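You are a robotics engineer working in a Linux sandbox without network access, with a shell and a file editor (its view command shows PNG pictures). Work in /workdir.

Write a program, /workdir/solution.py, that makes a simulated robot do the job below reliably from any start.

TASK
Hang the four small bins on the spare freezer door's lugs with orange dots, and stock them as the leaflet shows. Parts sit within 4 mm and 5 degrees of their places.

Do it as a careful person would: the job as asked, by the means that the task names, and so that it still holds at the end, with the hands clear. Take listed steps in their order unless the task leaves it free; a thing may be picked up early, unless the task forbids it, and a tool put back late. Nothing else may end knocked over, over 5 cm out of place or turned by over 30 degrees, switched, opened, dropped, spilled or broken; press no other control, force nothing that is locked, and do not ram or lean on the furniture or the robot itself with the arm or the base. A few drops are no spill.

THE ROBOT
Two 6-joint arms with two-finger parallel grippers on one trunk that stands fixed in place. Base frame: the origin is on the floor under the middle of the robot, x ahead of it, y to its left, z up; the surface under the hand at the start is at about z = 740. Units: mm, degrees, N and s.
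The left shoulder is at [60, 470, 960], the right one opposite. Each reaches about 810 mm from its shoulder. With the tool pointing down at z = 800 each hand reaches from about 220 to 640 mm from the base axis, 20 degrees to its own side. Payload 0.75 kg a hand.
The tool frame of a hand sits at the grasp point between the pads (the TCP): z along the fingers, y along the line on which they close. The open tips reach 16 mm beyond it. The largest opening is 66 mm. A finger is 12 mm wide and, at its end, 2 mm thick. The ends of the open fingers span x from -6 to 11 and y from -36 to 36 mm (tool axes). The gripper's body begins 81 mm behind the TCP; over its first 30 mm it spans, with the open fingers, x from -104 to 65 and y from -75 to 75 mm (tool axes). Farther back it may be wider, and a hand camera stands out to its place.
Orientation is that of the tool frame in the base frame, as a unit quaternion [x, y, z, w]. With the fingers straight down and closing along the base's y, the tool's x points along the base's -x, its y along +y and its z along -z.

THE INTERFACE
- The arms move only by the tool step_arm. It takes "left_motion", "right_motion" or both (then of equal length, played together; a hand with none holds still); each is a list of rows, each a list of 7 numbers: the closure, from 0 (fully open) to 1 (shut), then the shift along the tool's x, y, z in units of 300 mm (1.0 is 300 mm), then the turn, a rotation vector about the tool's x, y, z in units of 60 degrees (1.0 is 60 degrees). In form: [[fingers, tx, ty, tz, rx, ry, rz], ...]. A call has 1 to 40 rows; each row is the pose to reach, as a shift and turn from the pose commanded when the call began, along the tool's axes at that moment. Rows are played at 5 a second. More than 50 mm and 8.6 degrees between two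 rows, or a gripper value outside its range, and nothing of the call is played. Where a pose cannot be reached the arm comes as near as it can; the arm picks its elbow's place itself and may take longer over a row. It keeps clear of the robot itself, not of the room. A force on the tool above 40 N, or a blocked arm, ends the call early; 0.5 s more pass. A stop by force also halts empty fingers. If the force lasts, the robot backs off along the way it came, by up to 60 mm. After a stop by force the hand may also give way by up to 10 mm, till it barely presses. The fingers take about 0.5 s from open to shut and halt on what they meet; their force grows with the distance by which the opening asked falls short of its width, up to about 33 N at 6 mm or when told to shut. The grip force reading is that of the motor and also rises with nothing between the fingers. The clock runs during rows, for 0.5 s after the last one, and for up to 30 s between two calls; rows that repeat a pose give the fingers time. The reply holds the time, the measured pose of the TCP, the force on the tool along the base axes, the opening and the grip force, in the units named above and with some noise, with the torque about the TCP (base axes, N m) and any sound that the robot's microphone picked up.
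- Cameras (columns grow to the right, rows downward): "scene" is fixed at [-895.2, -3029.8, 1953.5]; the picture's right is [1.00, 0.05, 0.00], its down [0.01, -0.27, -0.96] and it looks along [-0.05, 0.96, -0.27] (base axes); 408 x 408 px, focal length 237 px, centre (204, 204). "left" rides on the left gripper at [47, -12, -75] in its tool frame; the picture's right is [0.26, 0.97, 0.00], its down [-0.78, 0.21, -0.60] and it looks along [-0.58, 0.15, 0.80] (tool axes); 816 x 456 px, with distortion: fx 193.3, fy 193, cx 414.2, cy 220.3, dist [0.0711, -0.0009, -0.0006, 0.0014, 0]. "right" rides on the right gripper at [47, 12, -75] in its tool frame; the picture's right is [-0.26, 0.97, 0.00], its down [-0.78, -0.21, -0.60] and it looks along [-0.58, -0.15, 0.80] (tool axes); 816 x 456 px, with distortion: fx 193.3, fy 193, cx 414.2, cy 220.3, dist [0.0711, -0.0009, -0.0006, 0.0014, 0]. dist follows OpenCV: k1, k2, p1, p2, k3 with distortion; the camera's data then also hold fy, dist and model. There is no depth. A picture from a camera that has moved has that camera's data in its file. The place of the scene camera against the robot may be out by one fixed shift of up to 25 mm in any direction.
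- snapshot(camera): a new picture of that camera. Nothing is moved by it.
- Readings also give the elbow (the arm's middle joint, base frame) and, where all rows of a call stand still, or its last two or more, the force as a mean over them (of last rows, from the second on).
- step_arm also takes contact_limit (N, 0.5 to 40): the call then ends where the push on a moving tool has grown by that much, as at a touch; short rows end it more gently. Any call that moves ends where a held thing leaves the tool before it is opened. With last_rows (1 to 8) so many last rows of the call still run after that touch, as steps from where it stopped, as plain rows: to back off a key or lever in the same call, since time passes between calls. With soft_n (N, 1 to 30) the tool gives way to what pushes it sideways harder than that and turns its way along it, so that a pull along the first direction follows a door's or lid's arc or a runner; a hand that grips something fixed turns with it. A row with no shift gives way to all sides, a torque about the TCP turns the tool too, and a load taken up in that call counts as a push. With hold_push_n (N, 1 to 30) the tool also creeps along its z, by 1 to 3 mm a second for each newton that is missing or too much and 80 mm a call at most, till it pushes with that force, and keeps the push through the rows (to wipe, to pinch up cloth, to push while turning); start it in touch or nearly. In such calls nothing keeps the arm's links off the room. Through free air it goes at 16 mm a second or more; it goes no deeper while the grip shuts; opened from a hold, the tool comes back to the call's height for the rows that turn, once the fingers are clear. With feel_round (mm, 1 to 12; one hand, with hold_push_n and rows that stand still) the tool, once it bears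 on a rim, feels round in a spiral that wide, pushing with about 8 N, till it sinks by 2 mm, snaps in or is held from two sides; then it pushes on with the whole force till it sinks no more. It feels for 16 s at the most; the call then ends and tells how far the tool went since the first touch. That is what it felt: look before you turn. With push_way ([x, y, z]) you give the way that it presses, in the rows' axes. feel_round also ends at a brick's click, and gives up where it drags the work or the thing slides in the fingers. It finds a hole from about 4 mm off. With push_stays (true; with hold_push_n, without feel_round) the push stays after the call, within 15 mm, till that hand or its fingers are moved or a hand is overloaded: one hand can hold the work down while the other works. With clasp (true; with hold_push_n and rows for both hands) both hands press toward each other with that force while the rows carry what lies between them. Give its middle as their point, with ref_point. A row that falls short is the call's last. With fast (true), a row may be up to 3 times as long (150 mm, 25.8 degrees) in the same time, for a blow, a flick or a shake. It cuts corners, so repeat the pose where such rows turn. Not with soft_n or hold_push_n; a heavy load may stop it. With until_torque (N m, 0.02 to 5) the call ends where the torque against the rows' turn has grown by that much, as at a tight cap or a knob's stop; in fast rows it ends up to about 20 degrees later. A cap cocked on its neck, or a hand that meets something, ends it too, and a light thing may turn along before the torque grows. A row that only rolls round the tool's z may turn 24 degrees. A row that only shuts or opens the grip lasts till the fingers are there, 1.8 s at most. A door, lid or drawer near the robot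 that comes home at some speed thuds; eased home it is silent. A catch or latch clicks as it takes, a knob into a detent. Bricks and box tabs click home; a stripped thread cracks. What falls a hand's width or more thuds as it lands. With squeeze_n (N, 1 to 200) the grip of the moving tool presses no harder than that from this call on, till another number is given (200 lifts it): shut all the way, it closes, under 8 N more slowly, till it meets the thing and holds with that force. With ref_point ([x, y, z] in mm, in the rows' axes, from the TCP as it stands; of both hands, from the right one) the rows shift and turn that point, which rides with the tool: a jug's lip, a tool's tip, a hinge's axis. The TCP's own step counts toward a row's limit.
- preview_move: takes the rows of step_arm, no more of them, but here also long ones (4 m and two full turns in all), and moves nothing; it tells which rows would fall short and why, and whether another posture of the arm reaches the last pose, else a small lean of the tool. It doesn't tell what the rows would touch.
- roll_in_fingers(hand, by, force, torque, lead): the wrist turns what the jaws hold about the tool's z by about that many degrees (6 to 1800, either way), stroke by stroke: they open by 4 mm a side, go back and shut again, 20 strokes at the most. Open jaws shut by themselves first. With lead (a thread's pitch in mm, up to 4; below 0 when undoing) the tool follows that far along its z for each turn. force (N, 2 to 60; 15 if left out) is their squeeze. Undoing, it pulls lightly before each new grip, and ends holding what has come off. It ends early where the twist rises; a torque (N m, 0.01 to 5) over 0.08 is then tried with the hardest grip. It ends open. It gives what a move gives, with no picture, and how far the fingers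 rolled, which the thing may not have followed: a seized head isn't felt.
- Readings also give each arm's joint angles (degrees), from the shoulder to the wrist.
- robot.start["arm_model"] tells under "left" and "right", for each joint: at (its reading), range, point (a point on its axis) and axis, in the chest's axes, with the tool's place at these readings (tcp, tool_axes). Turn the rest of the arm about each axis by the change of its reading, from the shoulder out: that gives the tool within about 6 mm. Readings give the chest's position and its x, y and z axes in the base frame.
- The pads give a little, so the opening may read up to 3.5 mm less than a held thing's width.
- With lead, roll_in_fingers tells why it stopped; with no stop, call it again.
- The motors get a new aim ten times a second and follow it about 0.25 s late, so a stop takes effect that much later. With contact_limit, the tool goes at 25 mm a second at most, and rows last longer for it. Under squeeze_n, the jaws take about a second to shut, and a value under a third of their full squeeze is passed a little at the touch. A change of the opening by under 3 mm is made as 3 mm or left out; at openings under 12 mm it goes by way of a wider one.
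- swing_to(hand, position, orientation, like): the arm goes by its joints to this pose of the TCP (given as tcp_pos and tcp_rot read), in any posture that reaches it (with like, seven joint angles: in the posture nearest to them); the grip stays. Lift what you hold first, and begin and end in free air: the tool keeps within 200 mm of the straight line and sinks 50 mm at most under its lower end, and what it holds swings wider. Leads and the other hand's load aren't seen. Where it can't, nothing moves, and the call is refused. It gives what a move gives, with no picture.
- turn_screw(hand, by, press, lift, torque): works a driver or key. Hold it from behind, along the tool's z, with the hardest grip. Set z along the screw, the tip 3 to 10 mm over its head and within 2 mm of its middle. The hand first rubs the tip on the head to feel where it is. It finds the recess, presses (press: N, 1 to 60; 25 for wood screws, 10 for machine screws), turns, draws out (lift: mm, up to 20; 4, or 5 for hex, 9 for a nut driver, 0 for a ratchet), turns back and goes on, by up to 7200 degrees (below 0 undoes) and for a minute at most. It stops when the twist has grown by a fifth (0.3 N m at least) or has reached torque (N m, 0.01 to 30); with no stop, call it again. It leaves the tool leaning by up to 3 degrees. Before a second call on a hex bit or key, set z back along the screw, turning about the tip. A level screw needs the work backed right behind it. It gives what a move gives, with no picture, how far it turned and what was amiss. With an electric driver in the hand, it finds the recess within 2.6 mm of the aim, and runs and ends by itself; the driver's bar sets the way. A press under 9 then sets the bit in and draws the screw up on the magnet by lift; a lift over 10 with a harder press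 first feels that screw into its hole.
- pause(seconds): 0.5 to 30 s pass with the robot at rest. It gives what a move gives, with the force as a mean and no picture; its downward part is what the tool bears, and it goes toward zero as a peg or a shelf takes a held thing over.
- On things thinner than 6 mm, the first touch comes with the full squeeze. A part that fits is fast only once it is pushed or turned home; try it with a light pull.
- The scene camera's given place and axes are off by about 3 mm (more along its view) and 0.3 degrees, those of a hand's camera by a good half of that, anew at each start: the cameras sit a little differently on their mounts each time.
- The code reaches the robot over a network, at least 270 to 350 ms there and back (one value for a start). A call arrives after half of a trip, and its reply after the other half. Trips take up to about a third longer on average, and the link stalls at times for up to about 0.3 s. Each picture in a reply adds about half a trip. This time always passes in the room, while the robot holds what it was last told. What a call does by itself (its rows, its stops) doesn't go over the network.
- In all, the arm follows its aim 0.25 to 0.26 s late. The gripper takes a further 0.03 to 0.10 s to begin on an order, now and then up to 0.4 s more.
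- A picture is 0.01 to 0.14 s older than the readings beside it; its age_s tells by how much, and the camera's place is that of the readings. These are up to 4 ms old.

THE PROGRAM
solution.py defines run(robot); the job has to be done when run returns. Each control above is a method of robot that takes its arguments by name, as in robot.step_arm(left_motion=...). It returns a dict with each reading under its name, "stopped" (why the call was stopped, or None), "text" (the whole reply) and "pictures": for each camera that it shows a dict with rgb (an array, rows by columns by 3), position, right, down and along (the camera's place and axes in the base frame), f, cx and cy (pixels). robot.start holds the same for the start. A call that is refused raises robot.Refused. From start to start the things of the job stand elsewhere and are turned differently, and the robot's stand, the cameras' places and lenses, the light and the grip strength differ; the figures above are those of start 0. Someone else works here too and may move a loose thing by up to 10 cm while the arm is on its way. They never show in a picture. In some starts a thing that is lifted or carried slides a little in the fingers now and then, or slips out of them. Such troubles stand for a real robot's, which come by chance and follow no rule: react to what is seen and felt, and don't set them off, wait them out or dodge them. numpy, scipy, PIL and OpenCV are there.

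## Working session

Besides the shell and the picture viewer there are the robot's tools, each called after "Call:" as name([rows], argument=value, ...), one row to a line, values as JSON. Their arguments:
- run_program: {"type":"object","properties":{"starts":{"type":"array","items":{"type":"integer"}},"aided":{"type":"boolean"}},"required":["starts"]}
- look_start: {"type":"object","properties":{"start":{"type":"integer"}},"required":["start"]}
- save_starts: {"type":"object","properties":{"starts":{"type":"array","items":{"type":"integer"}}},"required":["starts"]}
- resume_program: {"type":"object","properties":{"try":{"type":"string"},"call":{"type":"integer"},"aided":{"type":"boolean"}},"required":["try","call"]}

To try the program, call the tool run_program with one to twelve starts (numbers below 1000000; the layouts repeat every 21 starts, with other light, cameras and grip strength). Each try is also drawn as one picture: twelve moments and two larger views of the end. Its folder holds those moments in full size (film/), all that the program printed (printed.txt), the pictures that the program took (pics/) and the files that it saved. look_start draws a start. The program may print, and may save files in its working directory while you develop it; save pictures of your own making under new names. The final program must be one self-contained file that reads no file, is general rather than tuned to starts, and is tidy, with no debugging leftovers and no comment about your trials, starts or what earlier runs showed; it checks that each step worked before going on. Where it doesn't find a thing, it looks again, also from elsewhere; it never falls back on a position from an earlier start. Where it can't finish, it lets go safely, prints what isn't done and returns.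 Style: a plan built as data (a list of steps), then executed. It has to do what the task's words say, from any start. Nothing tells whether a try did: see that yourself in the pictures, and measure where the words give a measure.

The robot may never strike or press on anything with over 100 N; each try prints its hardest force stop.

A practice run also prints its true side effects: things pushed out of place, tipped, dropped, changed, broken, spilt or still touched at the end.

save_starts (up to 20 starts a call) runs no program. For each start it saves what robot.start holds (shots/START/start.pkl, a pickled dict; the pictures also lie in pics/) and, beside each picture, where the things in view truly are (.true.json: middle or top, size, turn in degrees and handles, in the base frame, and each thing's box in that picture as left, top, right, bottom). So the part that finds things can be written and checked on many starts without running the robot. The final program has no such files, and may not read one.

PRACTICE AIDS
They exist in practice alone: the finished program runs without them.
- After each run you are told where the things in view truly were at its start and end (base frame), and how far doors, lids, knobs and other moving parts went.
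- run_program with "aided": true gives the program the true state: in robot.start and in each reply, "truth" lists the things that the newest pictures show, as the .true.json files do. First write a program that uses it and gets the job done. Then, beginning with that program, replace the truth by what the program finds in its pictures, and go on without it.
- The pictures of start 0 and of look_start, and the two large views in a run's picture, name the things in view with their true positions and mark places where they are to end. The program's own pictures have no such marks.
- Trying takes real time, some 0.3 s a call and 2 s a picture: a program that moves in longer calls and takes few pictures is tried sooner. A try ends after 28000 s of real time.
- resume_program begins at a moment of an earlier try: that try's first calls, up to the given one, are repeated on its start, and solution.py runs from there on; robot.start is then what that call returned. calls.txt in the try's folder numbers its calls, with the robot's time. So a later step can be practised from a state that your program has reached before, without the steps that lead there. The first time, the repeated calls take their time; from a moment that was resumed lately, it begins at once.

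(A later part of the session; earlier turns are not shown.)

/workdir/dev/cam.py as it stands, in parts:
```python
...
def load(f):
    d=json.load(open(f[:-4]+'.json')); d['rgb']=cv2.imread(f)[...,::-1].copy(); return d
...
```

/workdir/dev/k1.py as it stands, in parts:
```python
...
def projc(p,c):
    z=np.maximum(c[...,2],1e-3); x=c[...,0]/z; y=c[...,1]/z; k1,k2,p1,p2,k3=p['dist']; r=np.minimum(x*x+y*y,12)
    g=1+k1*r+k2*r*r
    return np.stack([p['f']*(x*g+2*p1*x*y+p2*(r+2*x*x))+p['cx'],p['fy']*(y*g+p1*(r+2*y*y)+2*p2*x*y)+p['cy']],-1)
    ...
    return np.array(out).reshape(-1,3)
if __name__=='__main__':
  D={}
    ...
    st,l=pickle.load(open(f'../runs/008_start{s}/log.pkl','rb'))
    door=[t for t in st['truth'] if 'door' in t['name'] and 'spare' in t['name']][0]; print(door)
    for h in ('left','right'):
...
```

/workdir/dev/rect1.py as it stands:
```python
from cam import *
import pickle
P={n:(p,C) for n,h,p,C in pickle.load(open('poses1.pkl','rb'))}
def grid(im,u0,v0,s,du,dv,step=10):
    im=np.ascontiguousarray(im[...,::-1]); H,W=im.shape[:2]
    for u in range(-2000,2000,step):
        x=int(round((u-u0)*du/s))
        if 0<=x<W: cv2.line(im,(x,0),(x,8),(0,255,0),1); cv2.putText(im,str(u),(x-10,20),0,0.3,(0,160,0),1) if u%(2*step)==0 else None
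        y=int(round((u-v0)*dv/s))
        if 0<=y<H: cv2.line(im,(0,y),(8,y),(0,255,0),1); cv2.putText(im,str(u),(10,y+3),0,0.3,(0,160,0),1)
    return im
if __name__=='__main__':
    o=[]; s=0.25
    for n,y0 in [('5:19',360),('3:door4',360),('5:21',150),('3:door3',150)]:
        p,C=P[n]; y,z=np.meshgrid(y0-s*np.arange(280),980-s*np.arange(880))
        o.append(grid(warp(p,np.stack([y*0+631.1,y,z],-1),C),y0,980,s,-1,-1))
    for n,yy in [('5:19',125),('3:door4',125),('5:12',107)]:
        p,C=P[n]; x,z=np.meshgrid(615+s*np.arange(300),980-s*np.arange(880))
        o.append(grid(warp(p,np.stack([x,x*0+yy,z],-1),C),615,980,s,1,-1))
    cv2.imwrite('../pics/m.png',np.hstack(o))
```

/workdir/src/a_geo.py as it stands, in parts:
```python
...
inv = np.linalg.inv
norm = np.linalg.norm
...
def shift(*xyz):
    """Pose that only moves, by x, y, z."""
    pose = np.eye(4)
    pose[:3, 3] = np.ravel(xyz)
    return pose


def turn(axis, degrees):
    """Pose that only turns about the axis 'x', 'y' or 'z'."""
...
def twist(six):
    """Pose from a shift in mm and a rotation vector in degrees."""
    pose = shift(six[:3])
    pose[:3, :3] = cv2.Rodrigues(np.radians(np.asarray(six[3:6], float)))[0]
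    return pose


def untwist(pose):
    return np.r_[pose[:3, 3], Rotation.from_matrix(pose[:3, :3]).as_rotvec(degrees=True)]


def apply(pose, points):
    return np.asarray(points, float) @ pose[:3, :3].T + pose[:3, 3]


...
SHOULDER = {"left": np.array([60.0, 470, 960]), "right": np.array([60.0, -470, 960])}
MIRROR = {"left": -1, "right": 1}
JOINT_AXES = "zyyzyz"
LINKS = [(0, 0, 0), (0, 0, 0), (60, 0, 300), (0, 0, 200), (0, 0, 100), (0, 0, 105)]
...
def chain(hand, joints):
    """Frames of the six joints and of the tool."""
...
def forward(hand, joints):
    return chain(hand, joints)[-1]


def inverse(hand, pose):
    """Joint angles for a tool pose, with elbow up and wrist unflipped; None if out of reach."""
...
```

```bash
cd /workdir/dev; sed -i "s/door=\[t for t in st\['truth'\] if/door=[t for t in l[3][3]['truth'] if/" k1.py; python3 k1.py | cut -c1-200
```

```text
{'name': 'spare freezer door', 'centre': [685.0, 116.0, 981.0], 'size': [480.0, 230.0, 482.0], 'yaw': -90.0, 'tilt': 0, 'foot_top_z': [740.0, 1222.0]}
1 left [2, 4, 7, 8, 6, 8, 5, 5, 4, 6, 7, 7, 9, 3, 7, 5, 6, 6, 8, 8, 9, 6, 7, 2, 11, 12]
 mount spread [0.23 0.39 0.51 0.09 0.06 0.06] [ 47.46 -13.69 -75.36 -31.19 -24.09  72.5 ]
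 fk [ 0.17  0.19 -0.45  0.01 -0.05 -0.05] [0.4  0.33 0.25 0.06 0.05 0.06]
1 right [4, 4, 4, 2, 3, 6, 1, 4, 5, 5, 4, 7, 2, 3, 4, 2, 4, 2, 4, 3, 4, 4, 1, 2, 3, 5]
 mount spread [0.32 0.34 0.32 0.07 0.05 0.04] [ 47.56  13.58 -74.35 -25.63 -33.39 100.79]
 fk [ 0.1   0.06 -0.6  -0.02 -0.05  0.05] [0.36 0.42 0.3  0.04 0.07 0.07]
{'name': 'spare freezer door', 'centre': [685.0, 116.0, 981.0], 'size': [480.0, 230.0, 482.0], 'yaw': -90.0, 'tilt': 0, 'foot_top_z': [740.0, 1222.0]}
7 left [3, 2, 6, 8, 4, 6, 3, 6, 3, 4, 8, 8, 7, 3, 6, 9, 5, 3, 9, 7, 7, 6, 5, 1, 11, 11]
 mount spread [0.43 0.33 0.46 0.04 0.05 0.07] [ 46.3  -11.39 -75.07 -31.11 -23.9   72.4 ]
 fk [ 0.12  0.14 -0.54 -0.01 -0.03 -0.04] [0.3  0.33 0.2  0.04 0.05 0.06]
7 right [13, 4, 5, 4, 3, 8, 2, 5, 6, 2, 2, 6, 2, 8, 11, 2, 10, 7, 6, 7, 6, 6, 1, 7, 2, 9]
 mount spread [0.59 0.3  0.33 0.04 0.04 0.06] [ 47.98  12.13 -75.75 -25.75 -33.36 100.85]
 fk [ 0.21 -0.03 -0.52  0.   -0.03  0.07] [0.31 0.33 0.29 0.05 0.05 0.05]
{'name': 'spare freezer door', 'centre': [685.0, 166.0, 981.0], 'size': [480.0, 230.0, 482.0], 'yaw': -90.0, 'tilt': 0, 'foot_top_z': [740.0, 1222.0]}
10 left [2, 6, 5, 10, 5, 3, 3, 4, 5, 5, 12, 8, 9, 5, 8, 6, 7, 3, 7, 5, 6, 9, 5, 1, 7, 8]
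 mount spread [0.46 0.32 0.25 0.07 0.08 0.05] [ 47.99 -13.18 -75.71 -31.26 -23.87  72.45]
 fk [ 0.13  0.06 -0.6   0.   -0.04 -0.05] [0.31 0.3  0.24 0.06 0.05 0.07]
10 right [13, 5, 11, 8, 5, 7, 3, 6, 7, 4, 3, 7, 8, 9, 11, 1, 11, 7, 3, 6, 5, 7, 1, 6, 6, 8]
 mount spread [0.45 0.27 0.25 0.06 0.04 0.05] [ 46.83  12.64 -74.37 -25.83 -33.37 100.85]
 fk [ 0.17 -0.06 -0.5  -0.   -0.03  0.04] [0.32 0.35 0.29 0.04 0.04 0.06]
```

```bash
cd /workdir/dev; cat > k2.py <<'E'
from k1 import *
D=pickle.load(open('k1.pkl','rb'))
MASS=[0.8,0.8,0.32,0.41,0.12,0.6]
COM=[(0,0,0),(20,0,220),(0,0,105),(0,0,50),(0,0,40),(0,0,-20)]
def torque(h,q):
    F=chain(h,q); c=np.array([apply(F[i],COM[i]) for i in range(6)]); t=np.zeros(6)
    for j in range(6):
        ax=F[j][:3,'xyz'.index(JOINT_AXES[j])]*(MIRROR[h] if JOINT_AXES[j]=='z' else 1)
        t[j]=sum(MASS[i]*ax@np.cross(c[i]-F[j][:3,3],[0,0,-9.81e-3]) for i in range(j,6))
    return t
def dotsxyz(g,cen):
    x,yo,yi,z0,pz=g
    return np.array([(x,cen[1]+y,z0+pz*k) for y,ks in ((yo,(0,4)),(yi,(0,4)),(-yi,(1,5)),(-yo,(1,5))) for k in ks])
G0=np.array([626,209,4.6,835,45])
def prep():
  for (s,h),(cen,L) in D.items():
    mt=inv(L[0]['M'])@L[0]['C']; mt=mt@twist(np.mean([untwist(inv(mt)@inv(forward(h,x['q']))@x['C']) for x in L],0))
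    prev=None
    for x in L:
        x['mt']=mt; x['qr']=inverse(h,x['C']@inv(mt)); x['tau']=torque(h,x['qr']); x['dir']=np.zeros(6) if prev is None else np.sign(x['qr']-prev); prev=x['qr']
prep()
def cam(h,x,dq,e): return forward(h,x['qr']+dq)@x['mt']@twist(e)
def match(x,C,P,tol):
    uv=projc(x['p'],apply(inv(C),P)); d=x['d']
    if not len(d): return []
    E=norm(uv[:,None]-d[None,:,:2],axis=2)
    return [(i,E[i].argmin()) for i in range(len(P)) if E[i].min()<tol and E[:,E[i].argmin()].argmin()==i]
if __name__=='__main__':
  out={}
  for (s,h),(cen,L) in D.items():
    P=dotsxyz(G0,cen); best=None
    for a in itertools.product(np.arange(-6,7,3),repeat=3):
        dq=np.r_[0,0,0,a]; n=sum(len(match(x,cam(h,x,dq,np.zeros(6)),P,8)) for x in L)
        if best is None or n>best[0]: best=(n,dq)
    v=np.r_[best[1],np.zeros(12)].astype(float)
    def C(v,x): return cam(h,x,v[:6]+v[12:18]*x['tau'],v[6:12])
    for tol in (14,10,7,5,5):
        for x in L: x['m']=match(x,C(v,x),P,tol)
        def res(v):
            r=[(projc(x['p'],apply(inv(C(v,x)),P[[i for i,j in x['m']]]))-x['d'][[j for i,j in x['m']],:2]).ravel() for x in L if x['m']]
            return np.r_[np.concatenate(r),v[:6]/5,v[6:9]/2,v[9:12]/0.5,v[12:]/5]
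        o=least_squares(res,v,loss='soft_l1',f_scale=1); v=o.x
    print(s,h,best[0],sum(len(x['m']) for x in L),'rms',o.fun[:-18].std().round(2),v)
    out[s,h]=v
  pickle.dump((D,out),open('k2.pkl','wb'))
E
time python3 k2.py
```

```text
1 left 55 110 rms 0.55 [ 0.66 -0.8   0.69 -1.23 -1.74 -0.48  2.08  1.1  -3.58  0.05  0.08 -0.03  0.    0.06 -0.    0.36  0.    0.  ]
1 right 19 35 rms 1.15 [-0.37 -2.92  2.82  3.35 -4.55  1.99  0.05  0.45 -0.3  -0.68 -0.03 -0.   -0.    0.14 -0.09  1.26  0.91  0.  ]
7 left 71 102 rms 0.43 [ 0.78  0.82 -0.61 -2.45  1.19 -4.69 -1.15  0.19  1.85 -0.15  0.2   0.28 -0.   -0.03 -0.03 -0.12 -0.    0.  ]
7 right 41 66 rms 0.48 [ 0.48  1.53 -1.84 -2.58  1.82  0.07  1.17  0.59 -0.02 -0.02  0.04 -0.04 -0.   -0.08  0.14 -0.25 -0.7   0.  ]
10 left 103 105 rms 0.28 [-0.16  0.18 -0.3   0.21  0.11 -0.91  1.08  0.59 -2.48  0.08  0.08  0.    0.   -0.01  0.04 -0.12  0.    0.  ]
10 right 70 71 rms 0.16 [ 0.23  0.29 -0.42 -0.86  0.33 -1.06  1.02  0.08  0.03 -0.01  0.01 -0.06 -0.   -0.01  0.04  0.05 -0.13  0.  ]
real	0m9.776s
user	0m9.948s
sys	0m0.028s
```

```bash
cd /workdir/dev; cat > k3.py <<'E'
from k2 import *
import k2
D,V=pickle.load(open('k2.pkl','rb'))
def fit(key,G,feat,prior,v0,rematch=True):
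    s,h=key; cen,L=D[key]; P=dotsxyz(G,cen); nf=len(prior)
    v=np.r_[v0[:12],np.zeros(6*nf)]
    for x in L: x['F']=np.array([f(x) for f in feat]).reshape(nf,6)
    def C(v,x): return cam(h,x,v[:6]+(v[12:].reshape(nf,6)*x['F']).sum(0),v[6:12])
    for tol in (8,4) if rematch else (0,):
        if rematch:
            for x in L: x['m']=match(x,C(v,x),P,tol)
        def res(v):
            r=[(projc(x['p'],apply(inv(C(v,x)),P[[i for i,j in x['m']]]))-x['d'][[j for i,j in x['m']],:2]).ravel() for x in L if x['m']]
            return np.r_[np.concatenate(r)/0.2,v[:6]/3,v[6:9]/1.5,v[9:12]/0.2,v[12:]/np.repeat(prior,6)]
        o=least_squares(res,v,loss='soft_l1',f_scale=2); v=o.x
    n=len(v); r=o.fun[:-n]*0.2
    return v,len(r)//2,r.std(),np.median(abs(r))*1.48,o.cost
if __name__=='__main__':
  V[1,'right']=V[1,'right']
  for name,feat,pr in (('none',[],[]),('tau',[lambda x:x['tau']],[1]),('dir',[lambda x:x['dir']],[.5]),('sgn',[lambda x:np.tanh(x['tau']*20)],[.5]),('gain',[lambda x:x['qr']/57],[1]),('sc',[lambda x:np.sin(np.radians(x['qr'])),lambda x:np.cos(np.radians(x['qr']))],[1,1]),('sag',[lambda x:x['qr']-x['qc']],[.5])):
    print(name)
    for key in D:
        v,n,a,b,c=fit(key,G0,feat,pr,V[key]); print(' ',key,n,round(a,2),round(b,2),round(c),v if name=='none' else v[12:])
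E
time python3 k3.py
```

```text
none
  (1, 'left') 109 0.67 0.48 597 [ 0.62 -0.14  0.38 -1.1  -1.68 -0.44  1.7   1.81 -4.89  0.03  0.1   0.05]
  (1, 'right') 30 0.83 0.79 261 [-0.3  -1.41  1.73  3.38 -4.21  2.2   0.16 -1.02 -3.12 -0.97 -0.19 -0.12]
  (7, 'left') 102 0.49 0.38 364 [ 0.78  0.43 -0.51 -2.49  1.1  -4.76 -1.57  0.23  2.62 -0.07  0.27  0.25]
  (7, 'right') 66 0.57 0.4 281 [ 0.46  0.56 -0.8  -2.61  1.46  0.04  1.74  0.71  2.09  0.17  0.01 -0.02]
  (10, 'left') 105 0.32 0.26 192 [-0.16  0.06 -0.1   0.17  0.11 -0.87  1.13  0.4  -2.39  0.06  0.04  0.01]
  (10, 'right') 71 0.17 0.17 48 [ 0.22  0.09 -0.16 -0.86  0.26 -1.07  1.34 -0.11  0.31  0.03 -0.03 -0.05]
tau
  (1, 'left') 110 0.55 0.4 429 [ 0.    0.06 -0.02  0.34 -0.01  0.  ]
  (1, 'right') 31 0.77 0.8 231 [-0.    0.11 -0.01  1.61  1.4   0.  ]
  (7, 'left') 102 0.43 0.35 303 [-0.   -0.03 -0.03 -0.11  0.02  0.  ]
  (7, 'right') 66 0.49 0.36 231 [ 0.   -0.08  0.12 -0.13 -0.75  0.  ]
  (10, 'left') 105 0.29 0.24 170 [ 0.   -0.01  0.04 -0.13  0.    0.  ]
  (10, 'right') 71 0.16 0.16 44 [ 0.   -0.01  0.04  0.05 -0.12  0.  ]
dir
  (1, 'left') 110 0.64 0.41 519 [-0.   -0.   -0.02 -0.05  0.06  0.08]
  (1, 'right') 32 0.81 0.53 243 [ 0.06  0.03  0.01  0.05  0.21 -0.15]
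  (7, 'left') 102 0.43 0.36 294 [-0.02  0.01  0.02  0.04 -0.03 -0.08]
  (7, 'right') 66 0.51 0.38 237 [-0.03 -0.02 -0.   -0.   -0.04 -0.05]
  (10, 'left') 105 0.29 0.23 161 [-0.01  0.01  0.01  0.01 -0.03 -0.03]
  (10, 'right') 71 0.16 0.16 44 [-0.   -0.01 -0.01 -0.   -0.   -0.01]
sgn
  (1, 'left') 110 0.7 0.51 621 [ 0.   -0.    0.01  0.05 -0.04  0.  ]
  (1, 'right') 29 0.8 0.7 239 [-0.   -0.04  0.05  0.15  0.54  0.  ]
  (7, 'left') 102 0.48 0.39 348 [-0.    0.01 -0.01 -0.09 -0.01  0.  ]
  (7, 'right') 66 0.55 0.4 269 [ 0.    0.02 -0.02 -0.05 -0.13  0.  ]
  (10, 'left') 105 0.32 0.26 190 [ 0.    0.   -0.   -0.03 -0.01  0.  ]
  (10, 'right') 71 0.17 0.17 47 [-0.  0. -0.  0. -0.  0.]
gain
  (1, 'left') 110 0.44 0.34 312 [ 0.2   0.21 -0.03 -0.04  0.25  0.11]
  (1, 'right') 34 0.63 0.44 188 [ 0.83  0.57  0.4  -0.78  1.17  0.43]
  (7, 'left') 102 0.3 0.25 176 [-0.35 -0.26 -0.1   0.02 -0.19 -0.12]
  (7, 'right') 66 0.32 0.28 126 [-0.51 -0.32 -0.    0.21 -0.11 -0.15]
  (10, 'left') 105 0.24 0.2 129 [-0.16 -0.1  -0.07  0.02 -0.14 -0.05]
  (10, 'right') 71 0.15 0.15 36 [-0.13 -0.1  -0.03 -0.01  0.   -0.02]
sc
  (1, 'left') 110 0.41 0.26 266 [ 0.49  0.3  -0.31 -0.1   0.1   0.17  0.24  0.33  0.1  -0.02 -0.09  0.03]
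  (1, 'right') 34 0.56 0.37 154 [ 0.39  0.54 -0.43  0.26  0.91  0.91 -0.92 -0.73 -0.2   2.11 -0.28 -0.21]
  (7, 'left') 102 0.28 0.25 157 [-0.49 -0.31 -0.01  0.04 -0.17 -0.12 -0.01  0.01  0.13 -0.02  0.1   0.12]
  (7, 'right') 66 0.28 0.21 93 [-0.64 -0.43  0.01  0.02  0.08 -0.2   0.11  0.13 -0.01 -0.46  0.13  0.14]
  (10, 'left') 105 0.23 0.2 117 [-0.1  -0.15  0.26  0.01 -0.33 -0.06  0.13 -0.38  0.01 -0.01 -0.13  0.03]
  (10, 'right') 71 0.14 0.14 32 [ 0.09 -0.08 -0.   -0.   -0.07 -0.02  0.32  0.03 -0.   -0.01 -0.14  0.1 ]
sag
  (1, 'left') 110 0.63 0.43 529 [-0.02  0.04  0.07  0.04 -0.19 -0.06]
  (1, 'right') 31 0.79 0.7 250 [-0.19 -0.06  0.    0.37 -0.16 -0.06]
  (7, 'left') 102 0.45 0.34 301 [ 0.04 -0.06 -0.06 -0.07  0.02  0.18]
  (7, 'right') 66 0.51 0.39 251 [ 0.06  0.04 -0.02  0.06  0.1   0.07]
  (10, 'left') 105 0.28 0.25 162 [ 0.02 -0.04 -0.05 -0.03  0.    0.05]
  (10, 'right') 71 0.16 0.16 40 [ 0.02  0.02  0.02 -0.06  0.03  0.05]
real	0m26.242s
user	0m26.402s
sys	0m0.040s
```

```bash
cd /workdir/dev; cat > k4.py <<'E'
from k2 import *
D,V=pickle.load(open('k2.pkl','rb'))
def chain2(h,q,dl):
    pose=shift(SHOULDER[h])
    for i,(axis,link,angle) in enumerate(zip(JOINT_AXES,LINKS,q)):
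        pose=pose@shift(link)
        if dl is not None: pose=pose@twist(dl[i])
        pose=pose@turn(axis,angle*MIRROR[h] if axis=='z' else angle)
    return pose@shift(0,0,95)
def fit(key,G,blocks,v0):
    s,h=key; cen,L=D[key]
    pri=dict(off=[3]*6,mt=[1.5]*3+[.2]*3,intr=[.01,2,2,.01],door=[3]*3+[.5]*3,geo=[3,3,1,3,.5],tau=[.1,.1,.1,.5,.5,.5],s=[1]*6,c=[1]*6,link=([1]*3+[.3]*3)*6,gain=[1]*6,dir=[.2]*6)
    names=['off','mt']+blocks; sig=np.concatenate([pri[n] for n in names]); cut=np.cumsum([0]+[len(pri[n]) for n in names])
    v=np.zeros(len(sig)); v[:12]=v0[:12]
    def un(v):
        u={n:np.zeros(len(pri[n])) for n in pri}; u.update({n:v[cut[i]:cut[i+1]] for i,n in enumerate(names)}); return u
    def pr(u,x):
        q=x['qr']; dq=u['off']+u['tau']*x['tau']+u['s']*np.sin(np.radians(q))+u['c']*np.cos(np.radians(q))+u['gain']*q/57+u['dir']*x['dir']
        C=chain2(h,q+dq,u['link'].reshape(6,6) if 'link' in names else None)@x['mt']@twist(u['mt'])
        P=apply(twist(u['door']),dotsxyz(G+u['geo'],cen)-cen)+cen
        p=dict(x['p']); k=u['intr']; p['f']*=1+k[0]; p['fy']*=1+k[0]; p['cx']+=k[1]; p['cy']+=k[2]; p['dist']=p['dist']+[k[3],0,0,0,0]
        return p,C,P
    for tol in (8,4):
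        u=un(v)
        for x in L:
            p,C,P=pr(u,x); x['m']=match(dict(p=p,d=x['d']),C,P,tol)
        def res(v):
            u=un(v); r=[]
            for x in L:
                if x['m']:
                    p,C,P=pr(u,x); r.append((projc(p,apply(inv(C),P[[i for i,j in x['m']]]))-x['d'][[j for i,j in x['m']],:2]).ravel())
            return np.r_[np.concatenate(r)/0.15,v/sig]
        o=least_squares(res,v,loss='soft_l1',f_scale=2,x_scale=sig); v=o.x
    n=len(v); r=o.fun[:-n]*0.15
    return un(v),len(r)//2,r.std(),np.median(abs(r))*1.48,o.cost
if __name__=='__main__':
  np.set_printoptions(precision=3)
  for b in eval(sys.argv[1]):
    print(b)
    for key in D:
        u,n,a,bb,c=fit(key,G0,b,V[key]); print(' ',key,n,round(a,2),round(bb,2),round(c),*[u[k] for k in b if k!='link'])
E
time python3 k4.py "[['intr'],['door'],['geo'],['link']]"
```

```text
['intr']
  (1, 'left') 110 0.71 0.48 935 [-0.002 -0.209 -0.197  0.   ]
  (1, 'right') 34 0.95 1.06 528 [-0.021 -5.654 -3.715 -0.001]
  (7, 'left') 102 0.45 0.38 507 [ 0.006 -0.959  0.227  0.002]
  (7, 'right') 66 0.51 0.32 355 [ 0.007  1.584 -0.224  0.004]
  (10, 'left') 105 0.26 0.23 226 [ 0.002 -0.692 -0.491  0.002]
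  (10, 'right') 71 0.16 0.16 67 [ 0.     0.399 -0.414  0.003]
['door']
  (1, 'left') 110 0.33 0.18 276 [ 4.71  -1.807  2.23  -0.168 -0.245 -0.098]
  (1, 'right') 36 0.23 0.16 73 [14.196  4.921 -6.027 -0.472 -0.023  0.482]
  (7, 'left') 102 0.18 0.16 114 [-2.852  2.14   0.23  -0.283  0.11  -0.146]
  (7, 'right') 66 0.18 0.14 73 [-5.031 -4.39   1.314  0.11  -0.06  -0.04 ]
  (10, 'left') 105 0.2 0.17 153 [-1.739  0.431  0.928 -0.05  -0.122  0.114]
  (10, 'right') 71 0.14 0.11 54 [-0.652 -0.889  1.525  0.046 -0.177  0.061]
['geo']
  (1, 'left') 110 0.32 0.2 253 [ 6.564  0.639  0.015 -0.356  0.047]
  (1, 'right') 35 0.23 0.19 77 [20.258  1.003  0.196 -1.024  0.055]
  (7, 'left') 102 0.26 0.22 206 [-3.231  0.701  0.032 -1.363  0.086]
  (7, 'right') 66 0.21 0.15 95 [-6.481  0.902 -0.017 -0.66   0.125]
  (10, 'left') 105 0.19 0.16 137 [-1.743  0.211  0.163  0.019 -0.024]
  (10, 'right') 71 0.14 0.15 56 [-0.204  0.571 -0.005  0.124  0.055]
['link']
  (1, 'left') 110 0.28 0.13 202
  (1, 'right') 36 0.14 0.11 62
  (7, 'left') 102 0.13 0.13 79
  (7, 'right') 66 0.15 0.1 61
  (10, 'left') 105 0.17 0.15 120
  (10, 'right') 71 0.12 0.11 43
real	0m40.193s
user	0m52.074s
sys	0m0.032s
```

```bash
cd /workdir/dev; cat > k5.py <<'E'
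from k2 import *
from k4 import chain2
D,V=pickle.load(open('k2.pkl','rb'))
pri=dict(off=[3]*6,mt=[1.5]*3+[.2]*3,intr=[.01,2,2,.01],base=[15]*3,baser=[.5]*3,tool=[10]*3,geo=[3,3,1,3,.5],tau=[.1,.1,.1,.5,.5,.5],s=[1]*6,c=[1]*6,link=([1]*3+[.3]*3)*6,gain=[1]*6,dir=[.2]*6,sgn=[.3]*6)
def fit(key,G,blocks,v0):
    s,h=key; cen,L=D[key]
    names=['off','mt']+blocks; sig=np.concatenate([pri[n] for n in names]); cut=np.cumsum([0]+[len(pri[n]) for n in names])
    v=np.zeros(len(sig)); v[:12]=v0[:12]
    def un(v):
        u={n:np.zeros(len(pri[n])) for n in pri}; u.update({n:v[cut[i]:cut[i+1]] for i,n in enumerate(names)}); return u
    def tool(u,x):
        q=x['qr']; dq=u['off']+u['tau']*x['tau']+u['s']*np.sin(np.radians(q))+u['c']*np.cos(np.radians(q))+u['gain']*q/57+u['dir']*x['dir']+u['sgn']*np.tanh(20*x['tau'])
        return twist(np.r_[u['base'],u['baser']])@chain2(h,q+dq,u['link'].reshape(6,6) if 'link' in names else None)@shift(u['tool'])
    def pr(u,x):
        C=tool(u,x)@x['mt']@twist(u['mt'])
        P=dotsxyz(G+u['geo'],cen)
        p=dict(x['p']); k=u['intr']; p['f']*=1+k[0]; p['fy']*=1+k[0]; p['cx']+=k[1]; p['cy']+=k[2]; p['dist']=p['dist']+[k[3],0,0,0,0]
        return p,C,P
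    for tol in (8,6,3,2):
        u=un(v)
        for x in L:
            p,C,P=pr(u,x); x['m']=match(dict(p=p,d=x['d']),C,P,tol)
        def res(v):
            u=un(v); r=[]
            for x in L:
                if x['m']:
                    p,C,P=pr(u,x); r.append((projc(p,apply(inv(C),P[[i for i,j in x['m']]]))-x['d'][[j for i,j in x['m']],:2]).ravel())
            return np.r_[np.concatenate(r)/0.15,v/sig]
        o=least_squares(res,v,loss='soft_l1',f_scale=2,x_scale=sig); v=o.x
    n=len(v); r=o.fun[:-n]*0.15; u=un(v)
    e=np.array([tool(u,x)[:3,3]-forward(h,x['qr'])[:3,3] for x in L])
    return u,len(r)//2,r.std(),np.median(abs(r))*1.48,o.cost,e
if __name__=='__main__':
  np.set_printoptions(precision=2)
  G0=np.array([626,209.7,4.65,835,45.05])
  for b in eval(sys.argv[1]):
    print(b)
    for key in D:
        u,n,a,bb,c,e=fit(key,G0,b,V[key]); print(' ',key,n,round(a,2),round(bb,2),round(c),*[u[k] for k in (['off','mt'] if len(b)==1 else [])+b if k!='link'],*(('tcp err',e.mean(0),e.std(0)) if len(b)==1 else ()))
E
time python3 k5.py "[['base'],['tool'],['base','tool'],['base','tau'],['base','dir'],['base','intr'],['base','baser']]"
```

```text
['base']
  (1, 'left') 109 0.26 0.15 184 [ 0.42  0.08  0.01 -1.17 -1.8  -0.64] [ 1.31  0.62 -2.36  0.07  0.02 -0.01] [-5.74  1.63  0.35] tcp err [-3.35 -3.45  2.31] [2.4  2.86 1.67]
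  (1, 'right') 36 0.28 0.26 93 [-1.68 -0.01 -0.34  3.34 -3.99  1.47] [ 0.28  2.03 -1.98 -0.19  0.22  0.16] [-20.59   1.68  -0.7 ] tcp err [-4.66  2.99  8.25] [4.41 6.43 2.76]
  (7, 'left') 102 0.23 0.21 174 [ 0.79  0.4  -0.3  -2.46  1.14 -4.67] [-0.49  0.52  0.85 -0.13  0.26  0.22] [ 2.01 -2.15  1.14] tcp err [ 0.65 -2.69  0.24] [1.46 2.33 3.18]
  (7, 'right') 66 0.19 0.15 76 [ 0.81  0.01  0.12 -2.61  1.36  0.25] [ 0.2   0.77  0.39 -0.06 -0.07 -0.05] [5.78 2.12 0.37] tcp err [ 1.17  0.31 -2.73] [2.79 2.48 2.26]
  (10, 'left') 105 0.22 0.19 175 [-0.02  0.01  0.    0.19  0.11 -0.77] [ 1.08  0.49 -3.51  0.03  0.09  0.05] [1.7  0.51 0.22] tcp err [ 1.36  0.64 -0.1 ] [0.18 0.27 0.19]
  (10, 'right') 71 0.15 0.14 58 [ 0.24 -0.01 -0.04 -0.88  0.24 -1.1 ] [ 0.6   0.17  0.02  0.02  0.01 -0.01] [ 0.14  0.07 -0.38] tcp err [-0.52 -0.11 -0.48] [0.8  0.63 0.81]
['tool']
  (1, 'left') 103 0.58 0.47 730 [ 0.63 -0.15  0.36 -1.09 -1.66 -0.43] [ 0.05  0.03 -0.11 -0.01  0.1   0.07] [ 2.43  1.42 -5.13] tcp err [-4.18 -2.7   3.89] [2.96 3.42 2.26]
  (1, 'right') 28 0.78 0.69 326 [-0.35 -1.49  1.78  3.33 -4.22  2.17] [-0.   -0.04 -0.07 -0.98 -0.09 -0.06] [ 3.21  0.82 -1.7 ] tcp err [-1.69  2.84  7.93] [5.05 6.06 1.54]
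  (7, 'left') 102 0.42 0.34 454 [ 0.81  0.42 -0.48 -2.5   1.1  -4.76] [-0.03  0.01  0.05 -0.07  0.29  0.23] [-2.02 -0.78  1.39] tcp err [ 0.97 -2.67  0.22] [1.87 2.6  3.26]
  (7, 'right') 64 0.45 0.33 295 [ 0.47  0.45 -0.61 -2.58  1.37  0.08] [ 0.04  0.03  0.04  0.23 -0.04 -0.03] [-2.75  1.2   0.59] tcp err [ 0.38  0.55 -1.37] [3.59 2.34 1.81]
  (10, 'left') 104 0.26 0.22 223 [-0.14  0.08 -0.09  0.16  0.1  -0.83] [ 0.02  0.02 -0.06  0.05  0.04  0.04] [ 1.33  0.75 -2.76] tcp err [-1.47  2.1   1.05] [0.58 0.85 0.63]
  (10, 'right') 71 0.15 0.14 59 [ 0.23  0.02 -0.05 -0.88  0.23 -1.1 ] [ 0.01  0.    0.    0.02  0.01 -0.  ] [-0.25  0.59  0.06] tcp err [-0.84  0.34 -0.22] [0.98 0.58 0.78]
['base', 'tool']
  (1, 'left') 109 0.26 0.15 182 [-5.74  1.62  0.34] [ 1.19  1.03 -2.23]
  (1, 'right') 36 0.28 0.26 91 [-20.58   1.71  -0.75] [-0.52  0.15 -2.81]
  (7, 'left') 102 0.23 0.2 173 [ 2.01 -2.15  1.14] [-1.   -0.24  0.36]
  (7, 'right') 66 0.19 0.15 76 [5.78 2.12 0.36] [-0.86 -0.02 -0.15]
  (10, 'left') 105 0.22 0.2 173 [1.7  0.51 0.2 ] [ 1.88  0.61 -3.05]
  (10, 'right') 71 0.15 0.14 58 [ 0.14  0.06 -0.38] [-0.3   0.54 -0.08]
['base', 'tau']
  (1, 'left') 109 0.25 0.15 171 [-5.79  1.55  0.28] [-0.   -0.01  0.    0.03 -0.1   0.  ]
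  (1, 'right') 36 0.23 0.17 72 [-19.91   0.88  -1.75] [ 0.   -0.   -0.04 -0.38 -0.41  0.  ]
  (7, 'left') 102 0.22 0.18 162 [ 2.23 -2.24  1.22] [-0.    0.01 -0.05  0.08  0.05  0.  ]
  (7, 'right') 66 0.18 0.16 72 [5.48 2.   0.8 ] [ 0.   -0.01  0.05 -0.09 -0.01  0.  ]
  (10, 'left') 105 0.21 0.18 165 [ 2.03  0.47 -0.36] [-0.    0.01 -0.02 -0.1   0.    0.  ]
  (10, 'right') 71 0.14 0.14 57 [-0.13  0.   -0.13] [ 0.   -0.01 -0.02 -0.04 -0.01  0.  ]
['base', 'dir']
  (1, 'left') 109 0.25 0.16 172 [-5.82  1.66  0.47] [-0.01 -0.    0.   -0.02 -0.   -0.02]
  (1, 'right') 35 0.22 0.17 63 [-20.18   0.71   1.35] [ 0.01  0.   -0.01 -0.    0.01 -0.03]
  (7, 'left') 102 0.23 0.2 172 [ 2.   -2.17  1.21] [-0. -0.  0. -0. -0.  0.]
  (7, 'right') 66 0.18 0.15 70 [5.61 1.94 0.52] [-0.   -0.01 -0.   -0.01 -0.   -0.01]
  (10, 'left') 105 0.22 0.18 166 [1.58 0.67 0.25] [ 0.    0.01  0.01  0.   -0.01 -0.01]
  (10, 'right') 71 0.14 0.14 52 [-0.12  0.18 -0.13] [ 0.   -0.01 -0.   -0.   -0.    0.  ]
['base', 'intr']
  (1, 'left') 109 0.22 0.13 126 [-6.1   1.29  0.19] [ 0.   -0.69 -0.41  0.  ]
  (1, 'right') 35 0.21 0.18 57 [-20.28   1.66   1.52] [-0.01 -0.95 -1.22 -0.  ]
  (7, 'left') 102 0.21 0.18 152 [ 1.98 -2.02  1.03] [ 0.   -0.3   0.21 -0.  ]
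  (7, 'right') 66 0.18 0.15 68 [6.01 2.1  0.45] [-0.   -0.31 -0.17  0.  ]
  (10, 'left') 105 0.2 0.19 148 [1.31 0.44 0.21] [ 0.   -0.26 -0.49  0.  ]
  (10, 'right') 71 0.13 0.16 50 [ 0.33  0.29 -0.3 ] [-0.   -0.15 -0.34  0.  ]
['base', 'baser']
  (1, 'left') 109 0.25 0.15 181 [-7.3   2.43  0.65] [0.05 0.13 0.05]
  (1, 'right') 36 0.19 0.16 50 [-13.88   9.68   6.46] [ 0.64 -0.25 -0.14]
  (7, 'left') 102 0.14 0.13 78 [ 4.88 -0.12 -1.88] [ 0.18 -0.23 -0.06]
  (7, 'right') 66 0.18 0.16 72 [ 5.33  0.62 -0.68] [-0.1  -0.01  0.07]
  (10, 'left') 105 0.22 0.18 173 [ 1.82 -0.07  0.55] [-0.04 -0.02 -0.02]
  (10, 'right') 71 0.14 0.13 55 [-2.17 -0.8   0.2 ] [-0.04  0.15 -0.01]
real	0m59.404s
user	0m59.510s
sys	0m0.056s
```

```bash
cd /workdir/dev; cat > k6.py <<'E'
from k2 import *
for (s,h),(cen,L) in D.items():
    q=np.array([inverse(h,x['M']) for x in L]); qc=np.array([x['qc'] for x in L]); tau=np.array([x['tau'] for x in L]); qr=np.array([x['qr'] for x in L])
    d=np.diff(qc,axis=0); e=(q-qc)[1:]; tau=tau[1:]
    print(s,h,'creep',np.abs(qr-q).mean(0))
    for j in range(6):
        ok=abs(d[:,j])>2.5; A=np.c_[np.sign(d[:,j]),tau[:,j],np.ones(len(d)),np.sign(d[:,j])*abs(tau[:,j])][ok]
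        if j not in (1,2): A=A[:,:3]
        c=np.linalg.lstsq(A,e[ok,j],rcond=1e-6)[0]; print('  J',j+1,c,'res',(A@c-e[ok,j]).std().round(2),'tau range',tau[:,j].min().round(2),tau[:,j].max().round(2))
E
python3 k6.py; cat ../runs/008_start1/calls.txt | head -20; ls -la --time-style=full-iso ../runs/008_start1 ../runs/008_start10 | head -30
```

```text
1 left creep [0.05 0.14 0.18 0.09 0.11 0.08]
  J 1 [-0.28  0.    0.05] res 0.1 tau range 0.0 0.0
  J 2 [ 0.06  0.09  0.47 -0.12] res 0.13 tau range 2.63 8.71
  J 3 [-0.4   0.4  -0.63 -0.04] res 0.22 tau range 2.64 3.8
  J 4 [-0.35  0.01  0.14] res 0.27 tau range -0.34 0.45
  J 5 [-0.19  0.15 -0.06] res 0.19 tau range -0.35 0.39
  J 6 [-0.29  0.   -0.01] res 0.41 tau range -0.0 0.0
1 right creep [0.04 0.13 0.16 0.09 0.1  0.09]
  J 1 [-0.27  0.   -0.04] res 0.1 tau range 0.0 0.0
  J 2 [ 0.13  0.15  0.2  -0.13] res 0.15 tau range 4.17 8.71
  J 3 [-0.27  0.    0.61 -0.04] res 0.23 tau range 3.1 3.83
  J 4 [-0.26  0.89 -0.03] res 0.32 tau range -0.44 0.16
  J 5 [-0.16  0.49  0.04] res 0.23 tau range -0.15 0.35
  J 6 [-0.33  0.   -0.02] res 0.36 tau range -0.0 0.0
7 left creep [0.06 0.12 0.16 0.09 0.1  0.15]
  J 1 [-0.29  0.    0.03] res 0.11 tau range 0.0 0.0
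  J 2 [ 0.07  0.1   0.44 -0.12] res 0.11 tau range 2.61 8.71
  J 3 [ 0.66  0.24 -0.11 -0.34] res 0.21 tau range 2.64 3.8
  J 4 [-0.17  0.54  0.07] res 0.2 tau range -0.34 0.45
  J 5 [-0.16  0.27 -0.06] res 0.22 tau range -0.35 0.39
  J 6 [-0.28  0.    0.07] res 0.3 tau range -0.0 0.0
7 right creep [0.08 0.08 0.1  0.11 0.08 0.16]
  J 1 [-0.26  0.    0.  ] res 0.07 tau range 0.0 0.0
  J 2 [ 0.02  0.08  0.63 -0.11] res 0.1 tau range 4.17 8.67
  J 3 [ 0.45  0.09  0.3  -0.25] res 0.24 tau range 3.09 3.82
  J 4 [-0.18  1.13  0.01] res 0.24 tau range -0.44 0.16
  J 5 [-0.1   0.76 -0.09] res 0.22 tau range -0.15 0.35
  J 6 [-0.36  0.   -0.01] res 0.32 tau range -0.0 0.0
10 left creep [0.07 0.11 0.14 0.1  0.11 0.12]
  J 1 [-0.2   0.    0.05] res 0.13 tau range 0.0 0.0
  J 2 [-0.39  0.06  0.55 -0.04] res 0.21 tau range 2.63 8.73
  J 3 [-1.03  0.28 -0.28  0.13] res 0.36 tau range 2.63 3.8
  J 4 [-0.08  1.36 -0.04] res 0.25 tau range -0.33 0.45
  J 5 [-0.13  0.52 -0.02] res 0.22 tau range -0.35 0.39
  J 6 [-0.26 -0.   -0.02] res 0.24 tau range -0.0 0.0
10 right creep [0.03 0.15 0.18 0.07 0.09 0.1 ]
  J 1 [-0.28  0.    0.01] res 0.12 tau range 0.0 0.0
  J 2 [-0.39  0.2  -0.2  -0.06] res 0.17 tau range 4.2 8.73
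  J 3 [ 4.45  1.09 -3.29 -1.37] res 0.29 tau range 3.08 3.82
  J 4 [-0.09  1.12 -0.02] res 0.29 tau range -0.44 0.16
  J 5 [-0.11  0.37  0.03] res 0.2 tau range -0.15 0.35
  J 6 [-0.25  0.    0.03] res 0.35 tau range -0.0 0.0
1 0.9 s swing_to
2 7.1 s step_arm
3 7.5 s snapshot
4 10.9 s step_arm
5 11.3 s snapshot
6 15.4 s step_arm
7 15.8 s snapshot
8 19.4 s step_arm
9 19.8 s snapshot
10 26.4 s step_arm
11 26.8 s snapshot
12 32.4 s step_arm
13 32.8 s snapshot
14 36.5 s step_arm
15 36.9 s snapshot
16 40.9 s step_arm
17 41.3 s snapshot
18 45.8 s step_arm
19 46.2 s snapshot
20 52.6 s step_arm
../runs/008_start1:
total 60636
drwxr-xr-x  4 agent agent     4096 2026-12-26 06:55:44.520780138 +0000 .
drwxr-xr-x 11 agent agent     4096 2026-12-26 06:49:13.184765835 +0000 ..
-rw-r--r--  1 agent agent     2143 1970-01-01 00:00:00.000000000 +0000 calls.txt
drwxr-xr-x  2 agent agent     4096 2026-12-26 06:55:44.508780138 +0000 film
-rw-r--r--  1 agent agent   907544 1970-01-01 00:00:00.000000000 +0000 film.png
-rw-r--r--  1 agent agent 61152076 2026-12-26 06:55:30.264779617 +0000 log.pkl
drwxr-xr-x  2 agent agent     4096 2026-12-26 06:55:26.254491733 +0000 pics
-rw-r--r--  1 agent agent        0 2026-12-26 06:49:13.758879825 +0000 printed.txt
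-rw-r--r--  1 agent agent     5272 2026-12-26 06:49:13.187392679 +0000 solution.py

../runs/008_start10:
total 60704
drwxr-xr-x  4 agent agent     4096 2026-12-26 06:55:43.688780108 +0000 .
drwxr-xr-x 11 agent agent     4096 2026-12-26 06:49:13.184765835 +0000 ..
-rw-r--r--  1 agent agent     2144 1970-01-01 00:00:00.000000000 +0000 calls.txt
drwxr-xr-x  2 agent agent     4096 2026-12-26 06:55:43.652780107 +0000 film
-rw-r--r--  1 agent agent   971188 1970-01-01 00:00:00.000000000 +0000 film.png
-rw-r--r--  1 agent agent 61155789 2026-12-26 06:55:27.360779511 +0000 log.pkl
drwxr-xr-x  2 agent agent     4096 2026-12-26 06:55:23.826474707 +0000 pics
-rw-r--r--  1 agent agent        0 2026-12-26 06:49:13.587694545 +0000 printed.txt
-rw-r--r--  1 agent agent     5272 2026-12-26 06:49:13.011003310 +0000 solution.py
```

```bash
cd /workdir/dev; cat > f1.py <<'E'
from k1 import *
st,l=pickle.load(open('../runs/008_start10/log.pkl','rb'))
out={}
for h in ('left','right'):
    L=[(r[h+'_grip_width'],sn['pictures'][h]) for hh,qc,r,sn in l if hh==h]
    for k in range(4):
        ims=np.array([p['rgb'] for w,p in L[k::4]]); print(h,[w for w,p in L[k::4]])
        out[h,k]=(np.mean([w for w,p in L[k::4]]),np.clip((ims.mean(0)/255.)**0.55*300,0,255).astype(np.uint8))
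pickle.dump(out,open('f1.pkl','wb'))
cv2.imwrite('../pics/m.png',np.vstack([np.hstack([out[h,k][1][...,::-1] for h in ('left','right')]) for k in (0,2,3)]))
E
python3 f1.py; cat fing.py | head -40
```

```text
left [66.0, 65.6, 66.0, 66.0, 66.0, 66.0, 66.0]
left [46.0, 45.6, 46.0, 46.0, 46.0, 45.8, 46.0]
left [26.0, 26.8, 26.0, 26.0, 26.0, 25.8]
left [0.0, 0.0, 0.0, 0.0, 0.0, 0.0]
right [66.0, 66.0, 66.0, 66.0, 65.6, 66.0, 66.0]
right [46.0, 46.0, 46.0, 46.0, 45.6, 46.0, 46.0]
right [26.0, 26.0, 26.0, 26.0, 26.8, 26.0]
right [0.0, 0.0, 0.0, 0.0, 0.0, 0.0]
from rect1 import *
import pickle
o=[]
for s in (1,5):
    st=pickle.load(open(f'../shots/{s}/start.pkl','rb'))
    h='left'; p=st['pictures'][h]; M=T(Rot.from_quat(st[h+'_tcp_rot']).as_matrix(),st[h+'_tcp_pos']); C=np.linalg.inv(M)@pose(p)
    p=dict(p,rgb=(255*(p['rgb']/255.)**0.5).astype(np.uint8))
    for y in (33,-33):
        x,z=np.meshgrid(50-0.2*np.arange(450),25-0.2*np.arange(600))
        o.append(grid(warp(p,np.stack([x,x*0+y,z],-1),C),50,25,0.2,-1,-1))
cv2.imwrite('../pics/m.png',np.hstack(o))
```

View /workdir/pics/m.png

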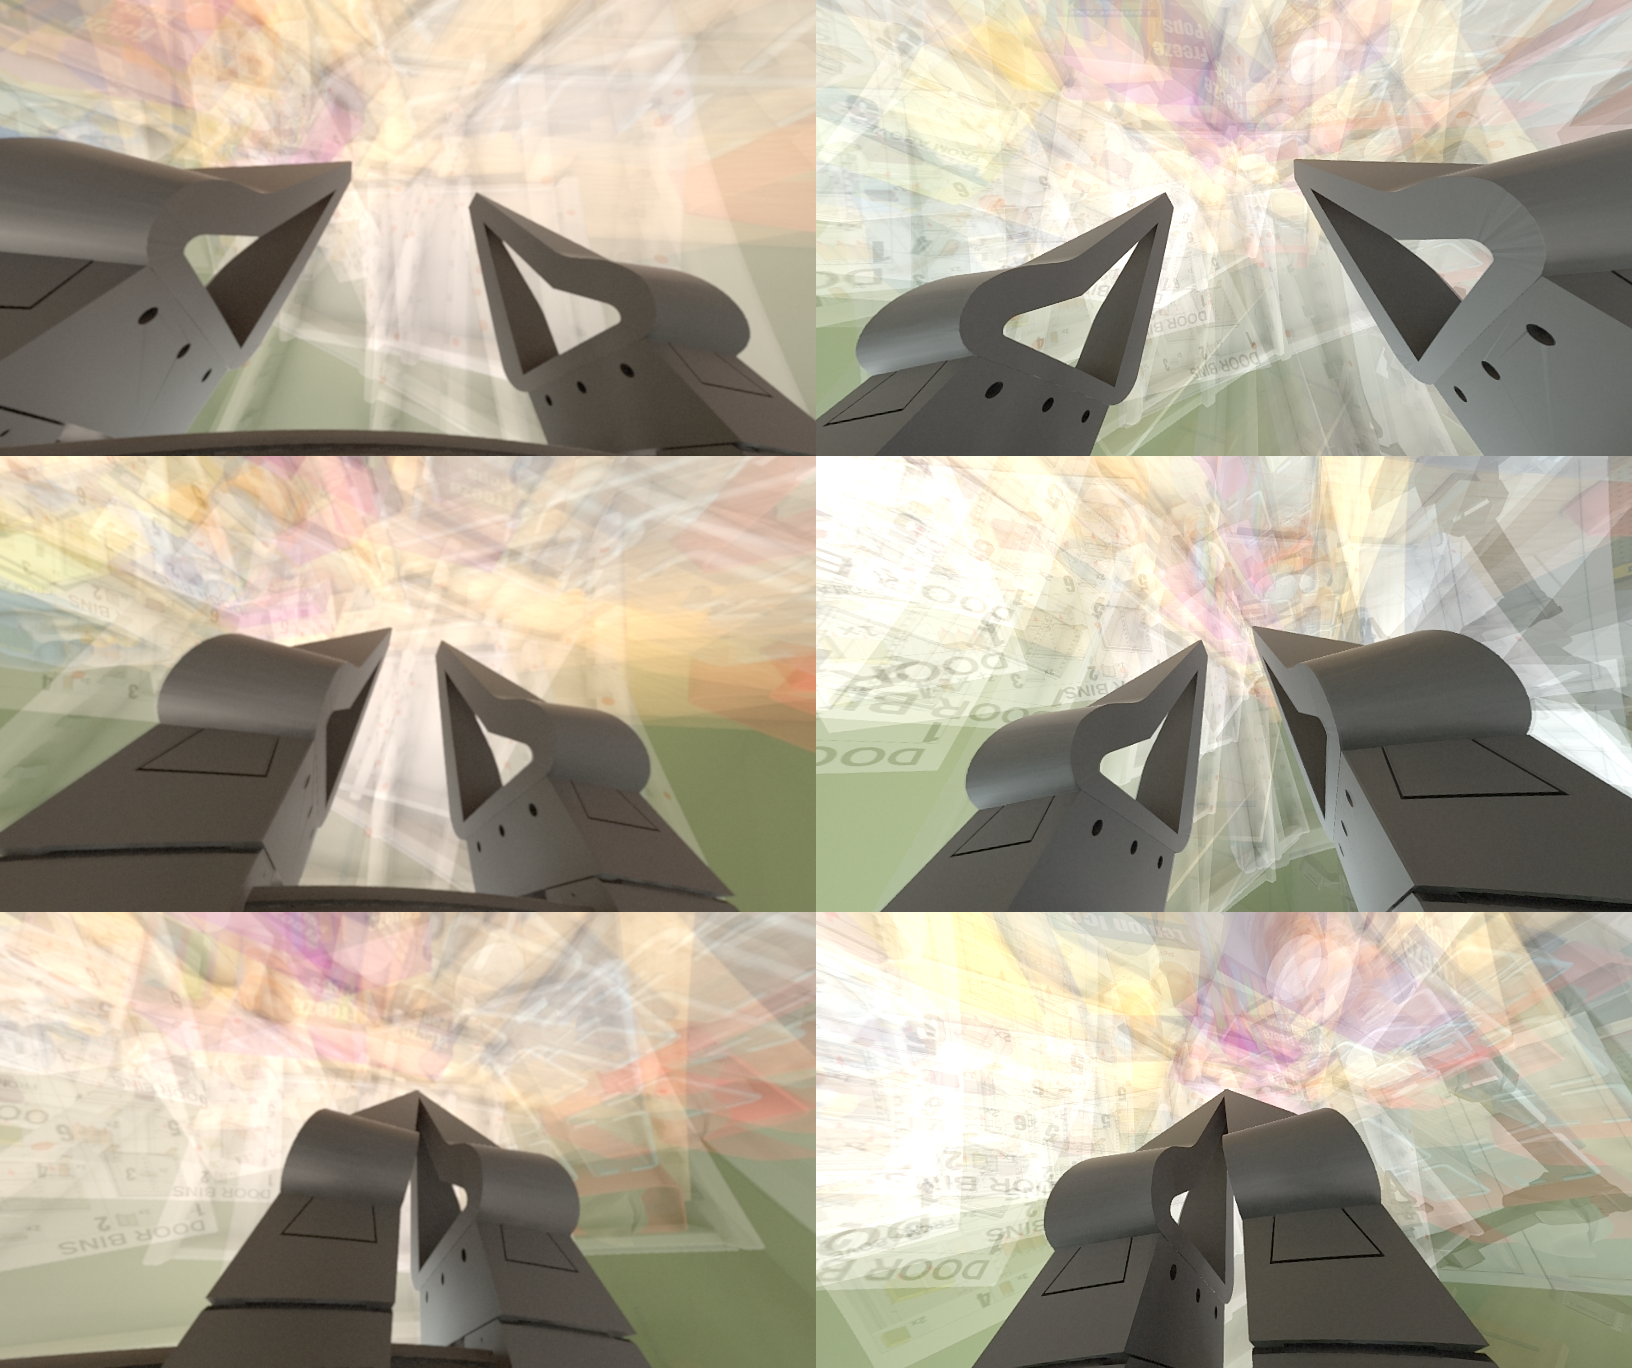

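```bash
cd /workdir/dev; cat > f2.py <<'E'
from k2 import *
L=D[10,'left'][1]; mt=L[0]['mt']@twist([1.08,.49,-3.0,0,0,0]); p=L[0]['p']
def tri(obs):
    f=lambda X:np.concatenate([projc(p,apply(inv(mt),[X[0],s*(X[1]+w/2),X[2]]))-uv for s,w,*uv in obs])
    o=least_squares(f,[10,5,-30]); return o.x,abs(o.fun).max().round(1)
for n,obs in dict(tipnear=[(1,66,477,193),(1,26,442,185),(-1,26,391,172),(-1,66,351,162),(1,0,418,179)],
 tipfar=[(1,66,470,207),(1,26,437,197),(-1,66,351,175)],
 notchin=[(1,66,640,343),(1,26,546,322),(-1,26,318,280),(-1,0,404,293),(-1,66,153,270)],
 notchout=[(1,66,738,358),(1,26,642,337),(-1,26,165,268),(-1,0,283,279),(1,0,572,320)],
 baseout=[(1,26,735,440),(-1,26,0,395),(-1,0,207,390),(1,0,637,420)],
 basein=[(-1,0,393,398),(-1,26,265,392),(1,26,600,422),(1,0,502,410)],
 farin=[(1,66,525,390),(1,26,463,381),(-1,66,240,370),(-1,26,318,370)],
 farlow=[(1,0,421,432),(1,26,475,428)],
 knee=[(1,66,565,258),(1,26,497,243),(-1,66,245,197),(-1,26,348,212)],
 bulgeout=[(1,66,750,335),(1,26,650,310),(-1,26,160,245),(-1,0,281,262),(1,0,579,292)],
 bulgein=[(1,66,655,305),(1,26,556,285),(-1,66,148,245),(1,0,480,262),(-1,26,325,245)],
 bulgetop=[(1,66,700,285),(1,26,605,262),(-1,26,215,179),(-1,0,315,198),(1,0,545,250),(-1,66,20,138)]).items(): print(n,*tri(obs))
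print(untwist(mt))
E
python3 f2.py
```

```text
tipnear [ 8.71  0.53 14.01] 0.6
tipfar [ 1.59 -0.1  12.76] 2.0
notchin [ 20.     6.8  -60.57] 5.1
notchout [ 20.85  24.93 -60.8 ] 4.3
baseout [ 20.42  24.75 -72.49] 4.8
basein [ 19.57   7.03 -72.72] 2.1
farin [-18.68   6.66 -59.84] 6.8
farlow [-13.8    6.08 -69.82] 4.3
knee [ 18.     9.07 -38.81] 7.9
bulgeout [ 23.95  25.77 -58.72] 13.0
bulgein [ 25.2    6.92 -57.87] 21.9
bulgetop [ 27.42  25.48 -49.03] 14.3
[ 49.5  -12.35 -79.28 -31.21 -23.96  72.39]
```

```bash
cd /workdir; python3 - <<'E'
import cv2,numpy as np
ims=[]
for s in range(20):
    a=cv2.imread(f'shots/{s}/pics/000_left.png')[20:260,40:560]; b=cv2.imread(f'shots/{s}/pics/000_right.png')[10:250,480:780]
    im=np.hstack([a,b]); im=cv2.resize(im,None,fx=0.62,fy=0.62,interpolation=cv2.INTER_AREA); cv2.putText(im,str(s),(3,14),0,.5,(255,255,255),1); ims.append(im)
ims.append(ims[0]*0)
cv2.imwrite('pics/m.png',np.vstack([np.hstack(ims[i:i+3]) for i in range(0,21,3)]))
E
```

```text
(no output)
```

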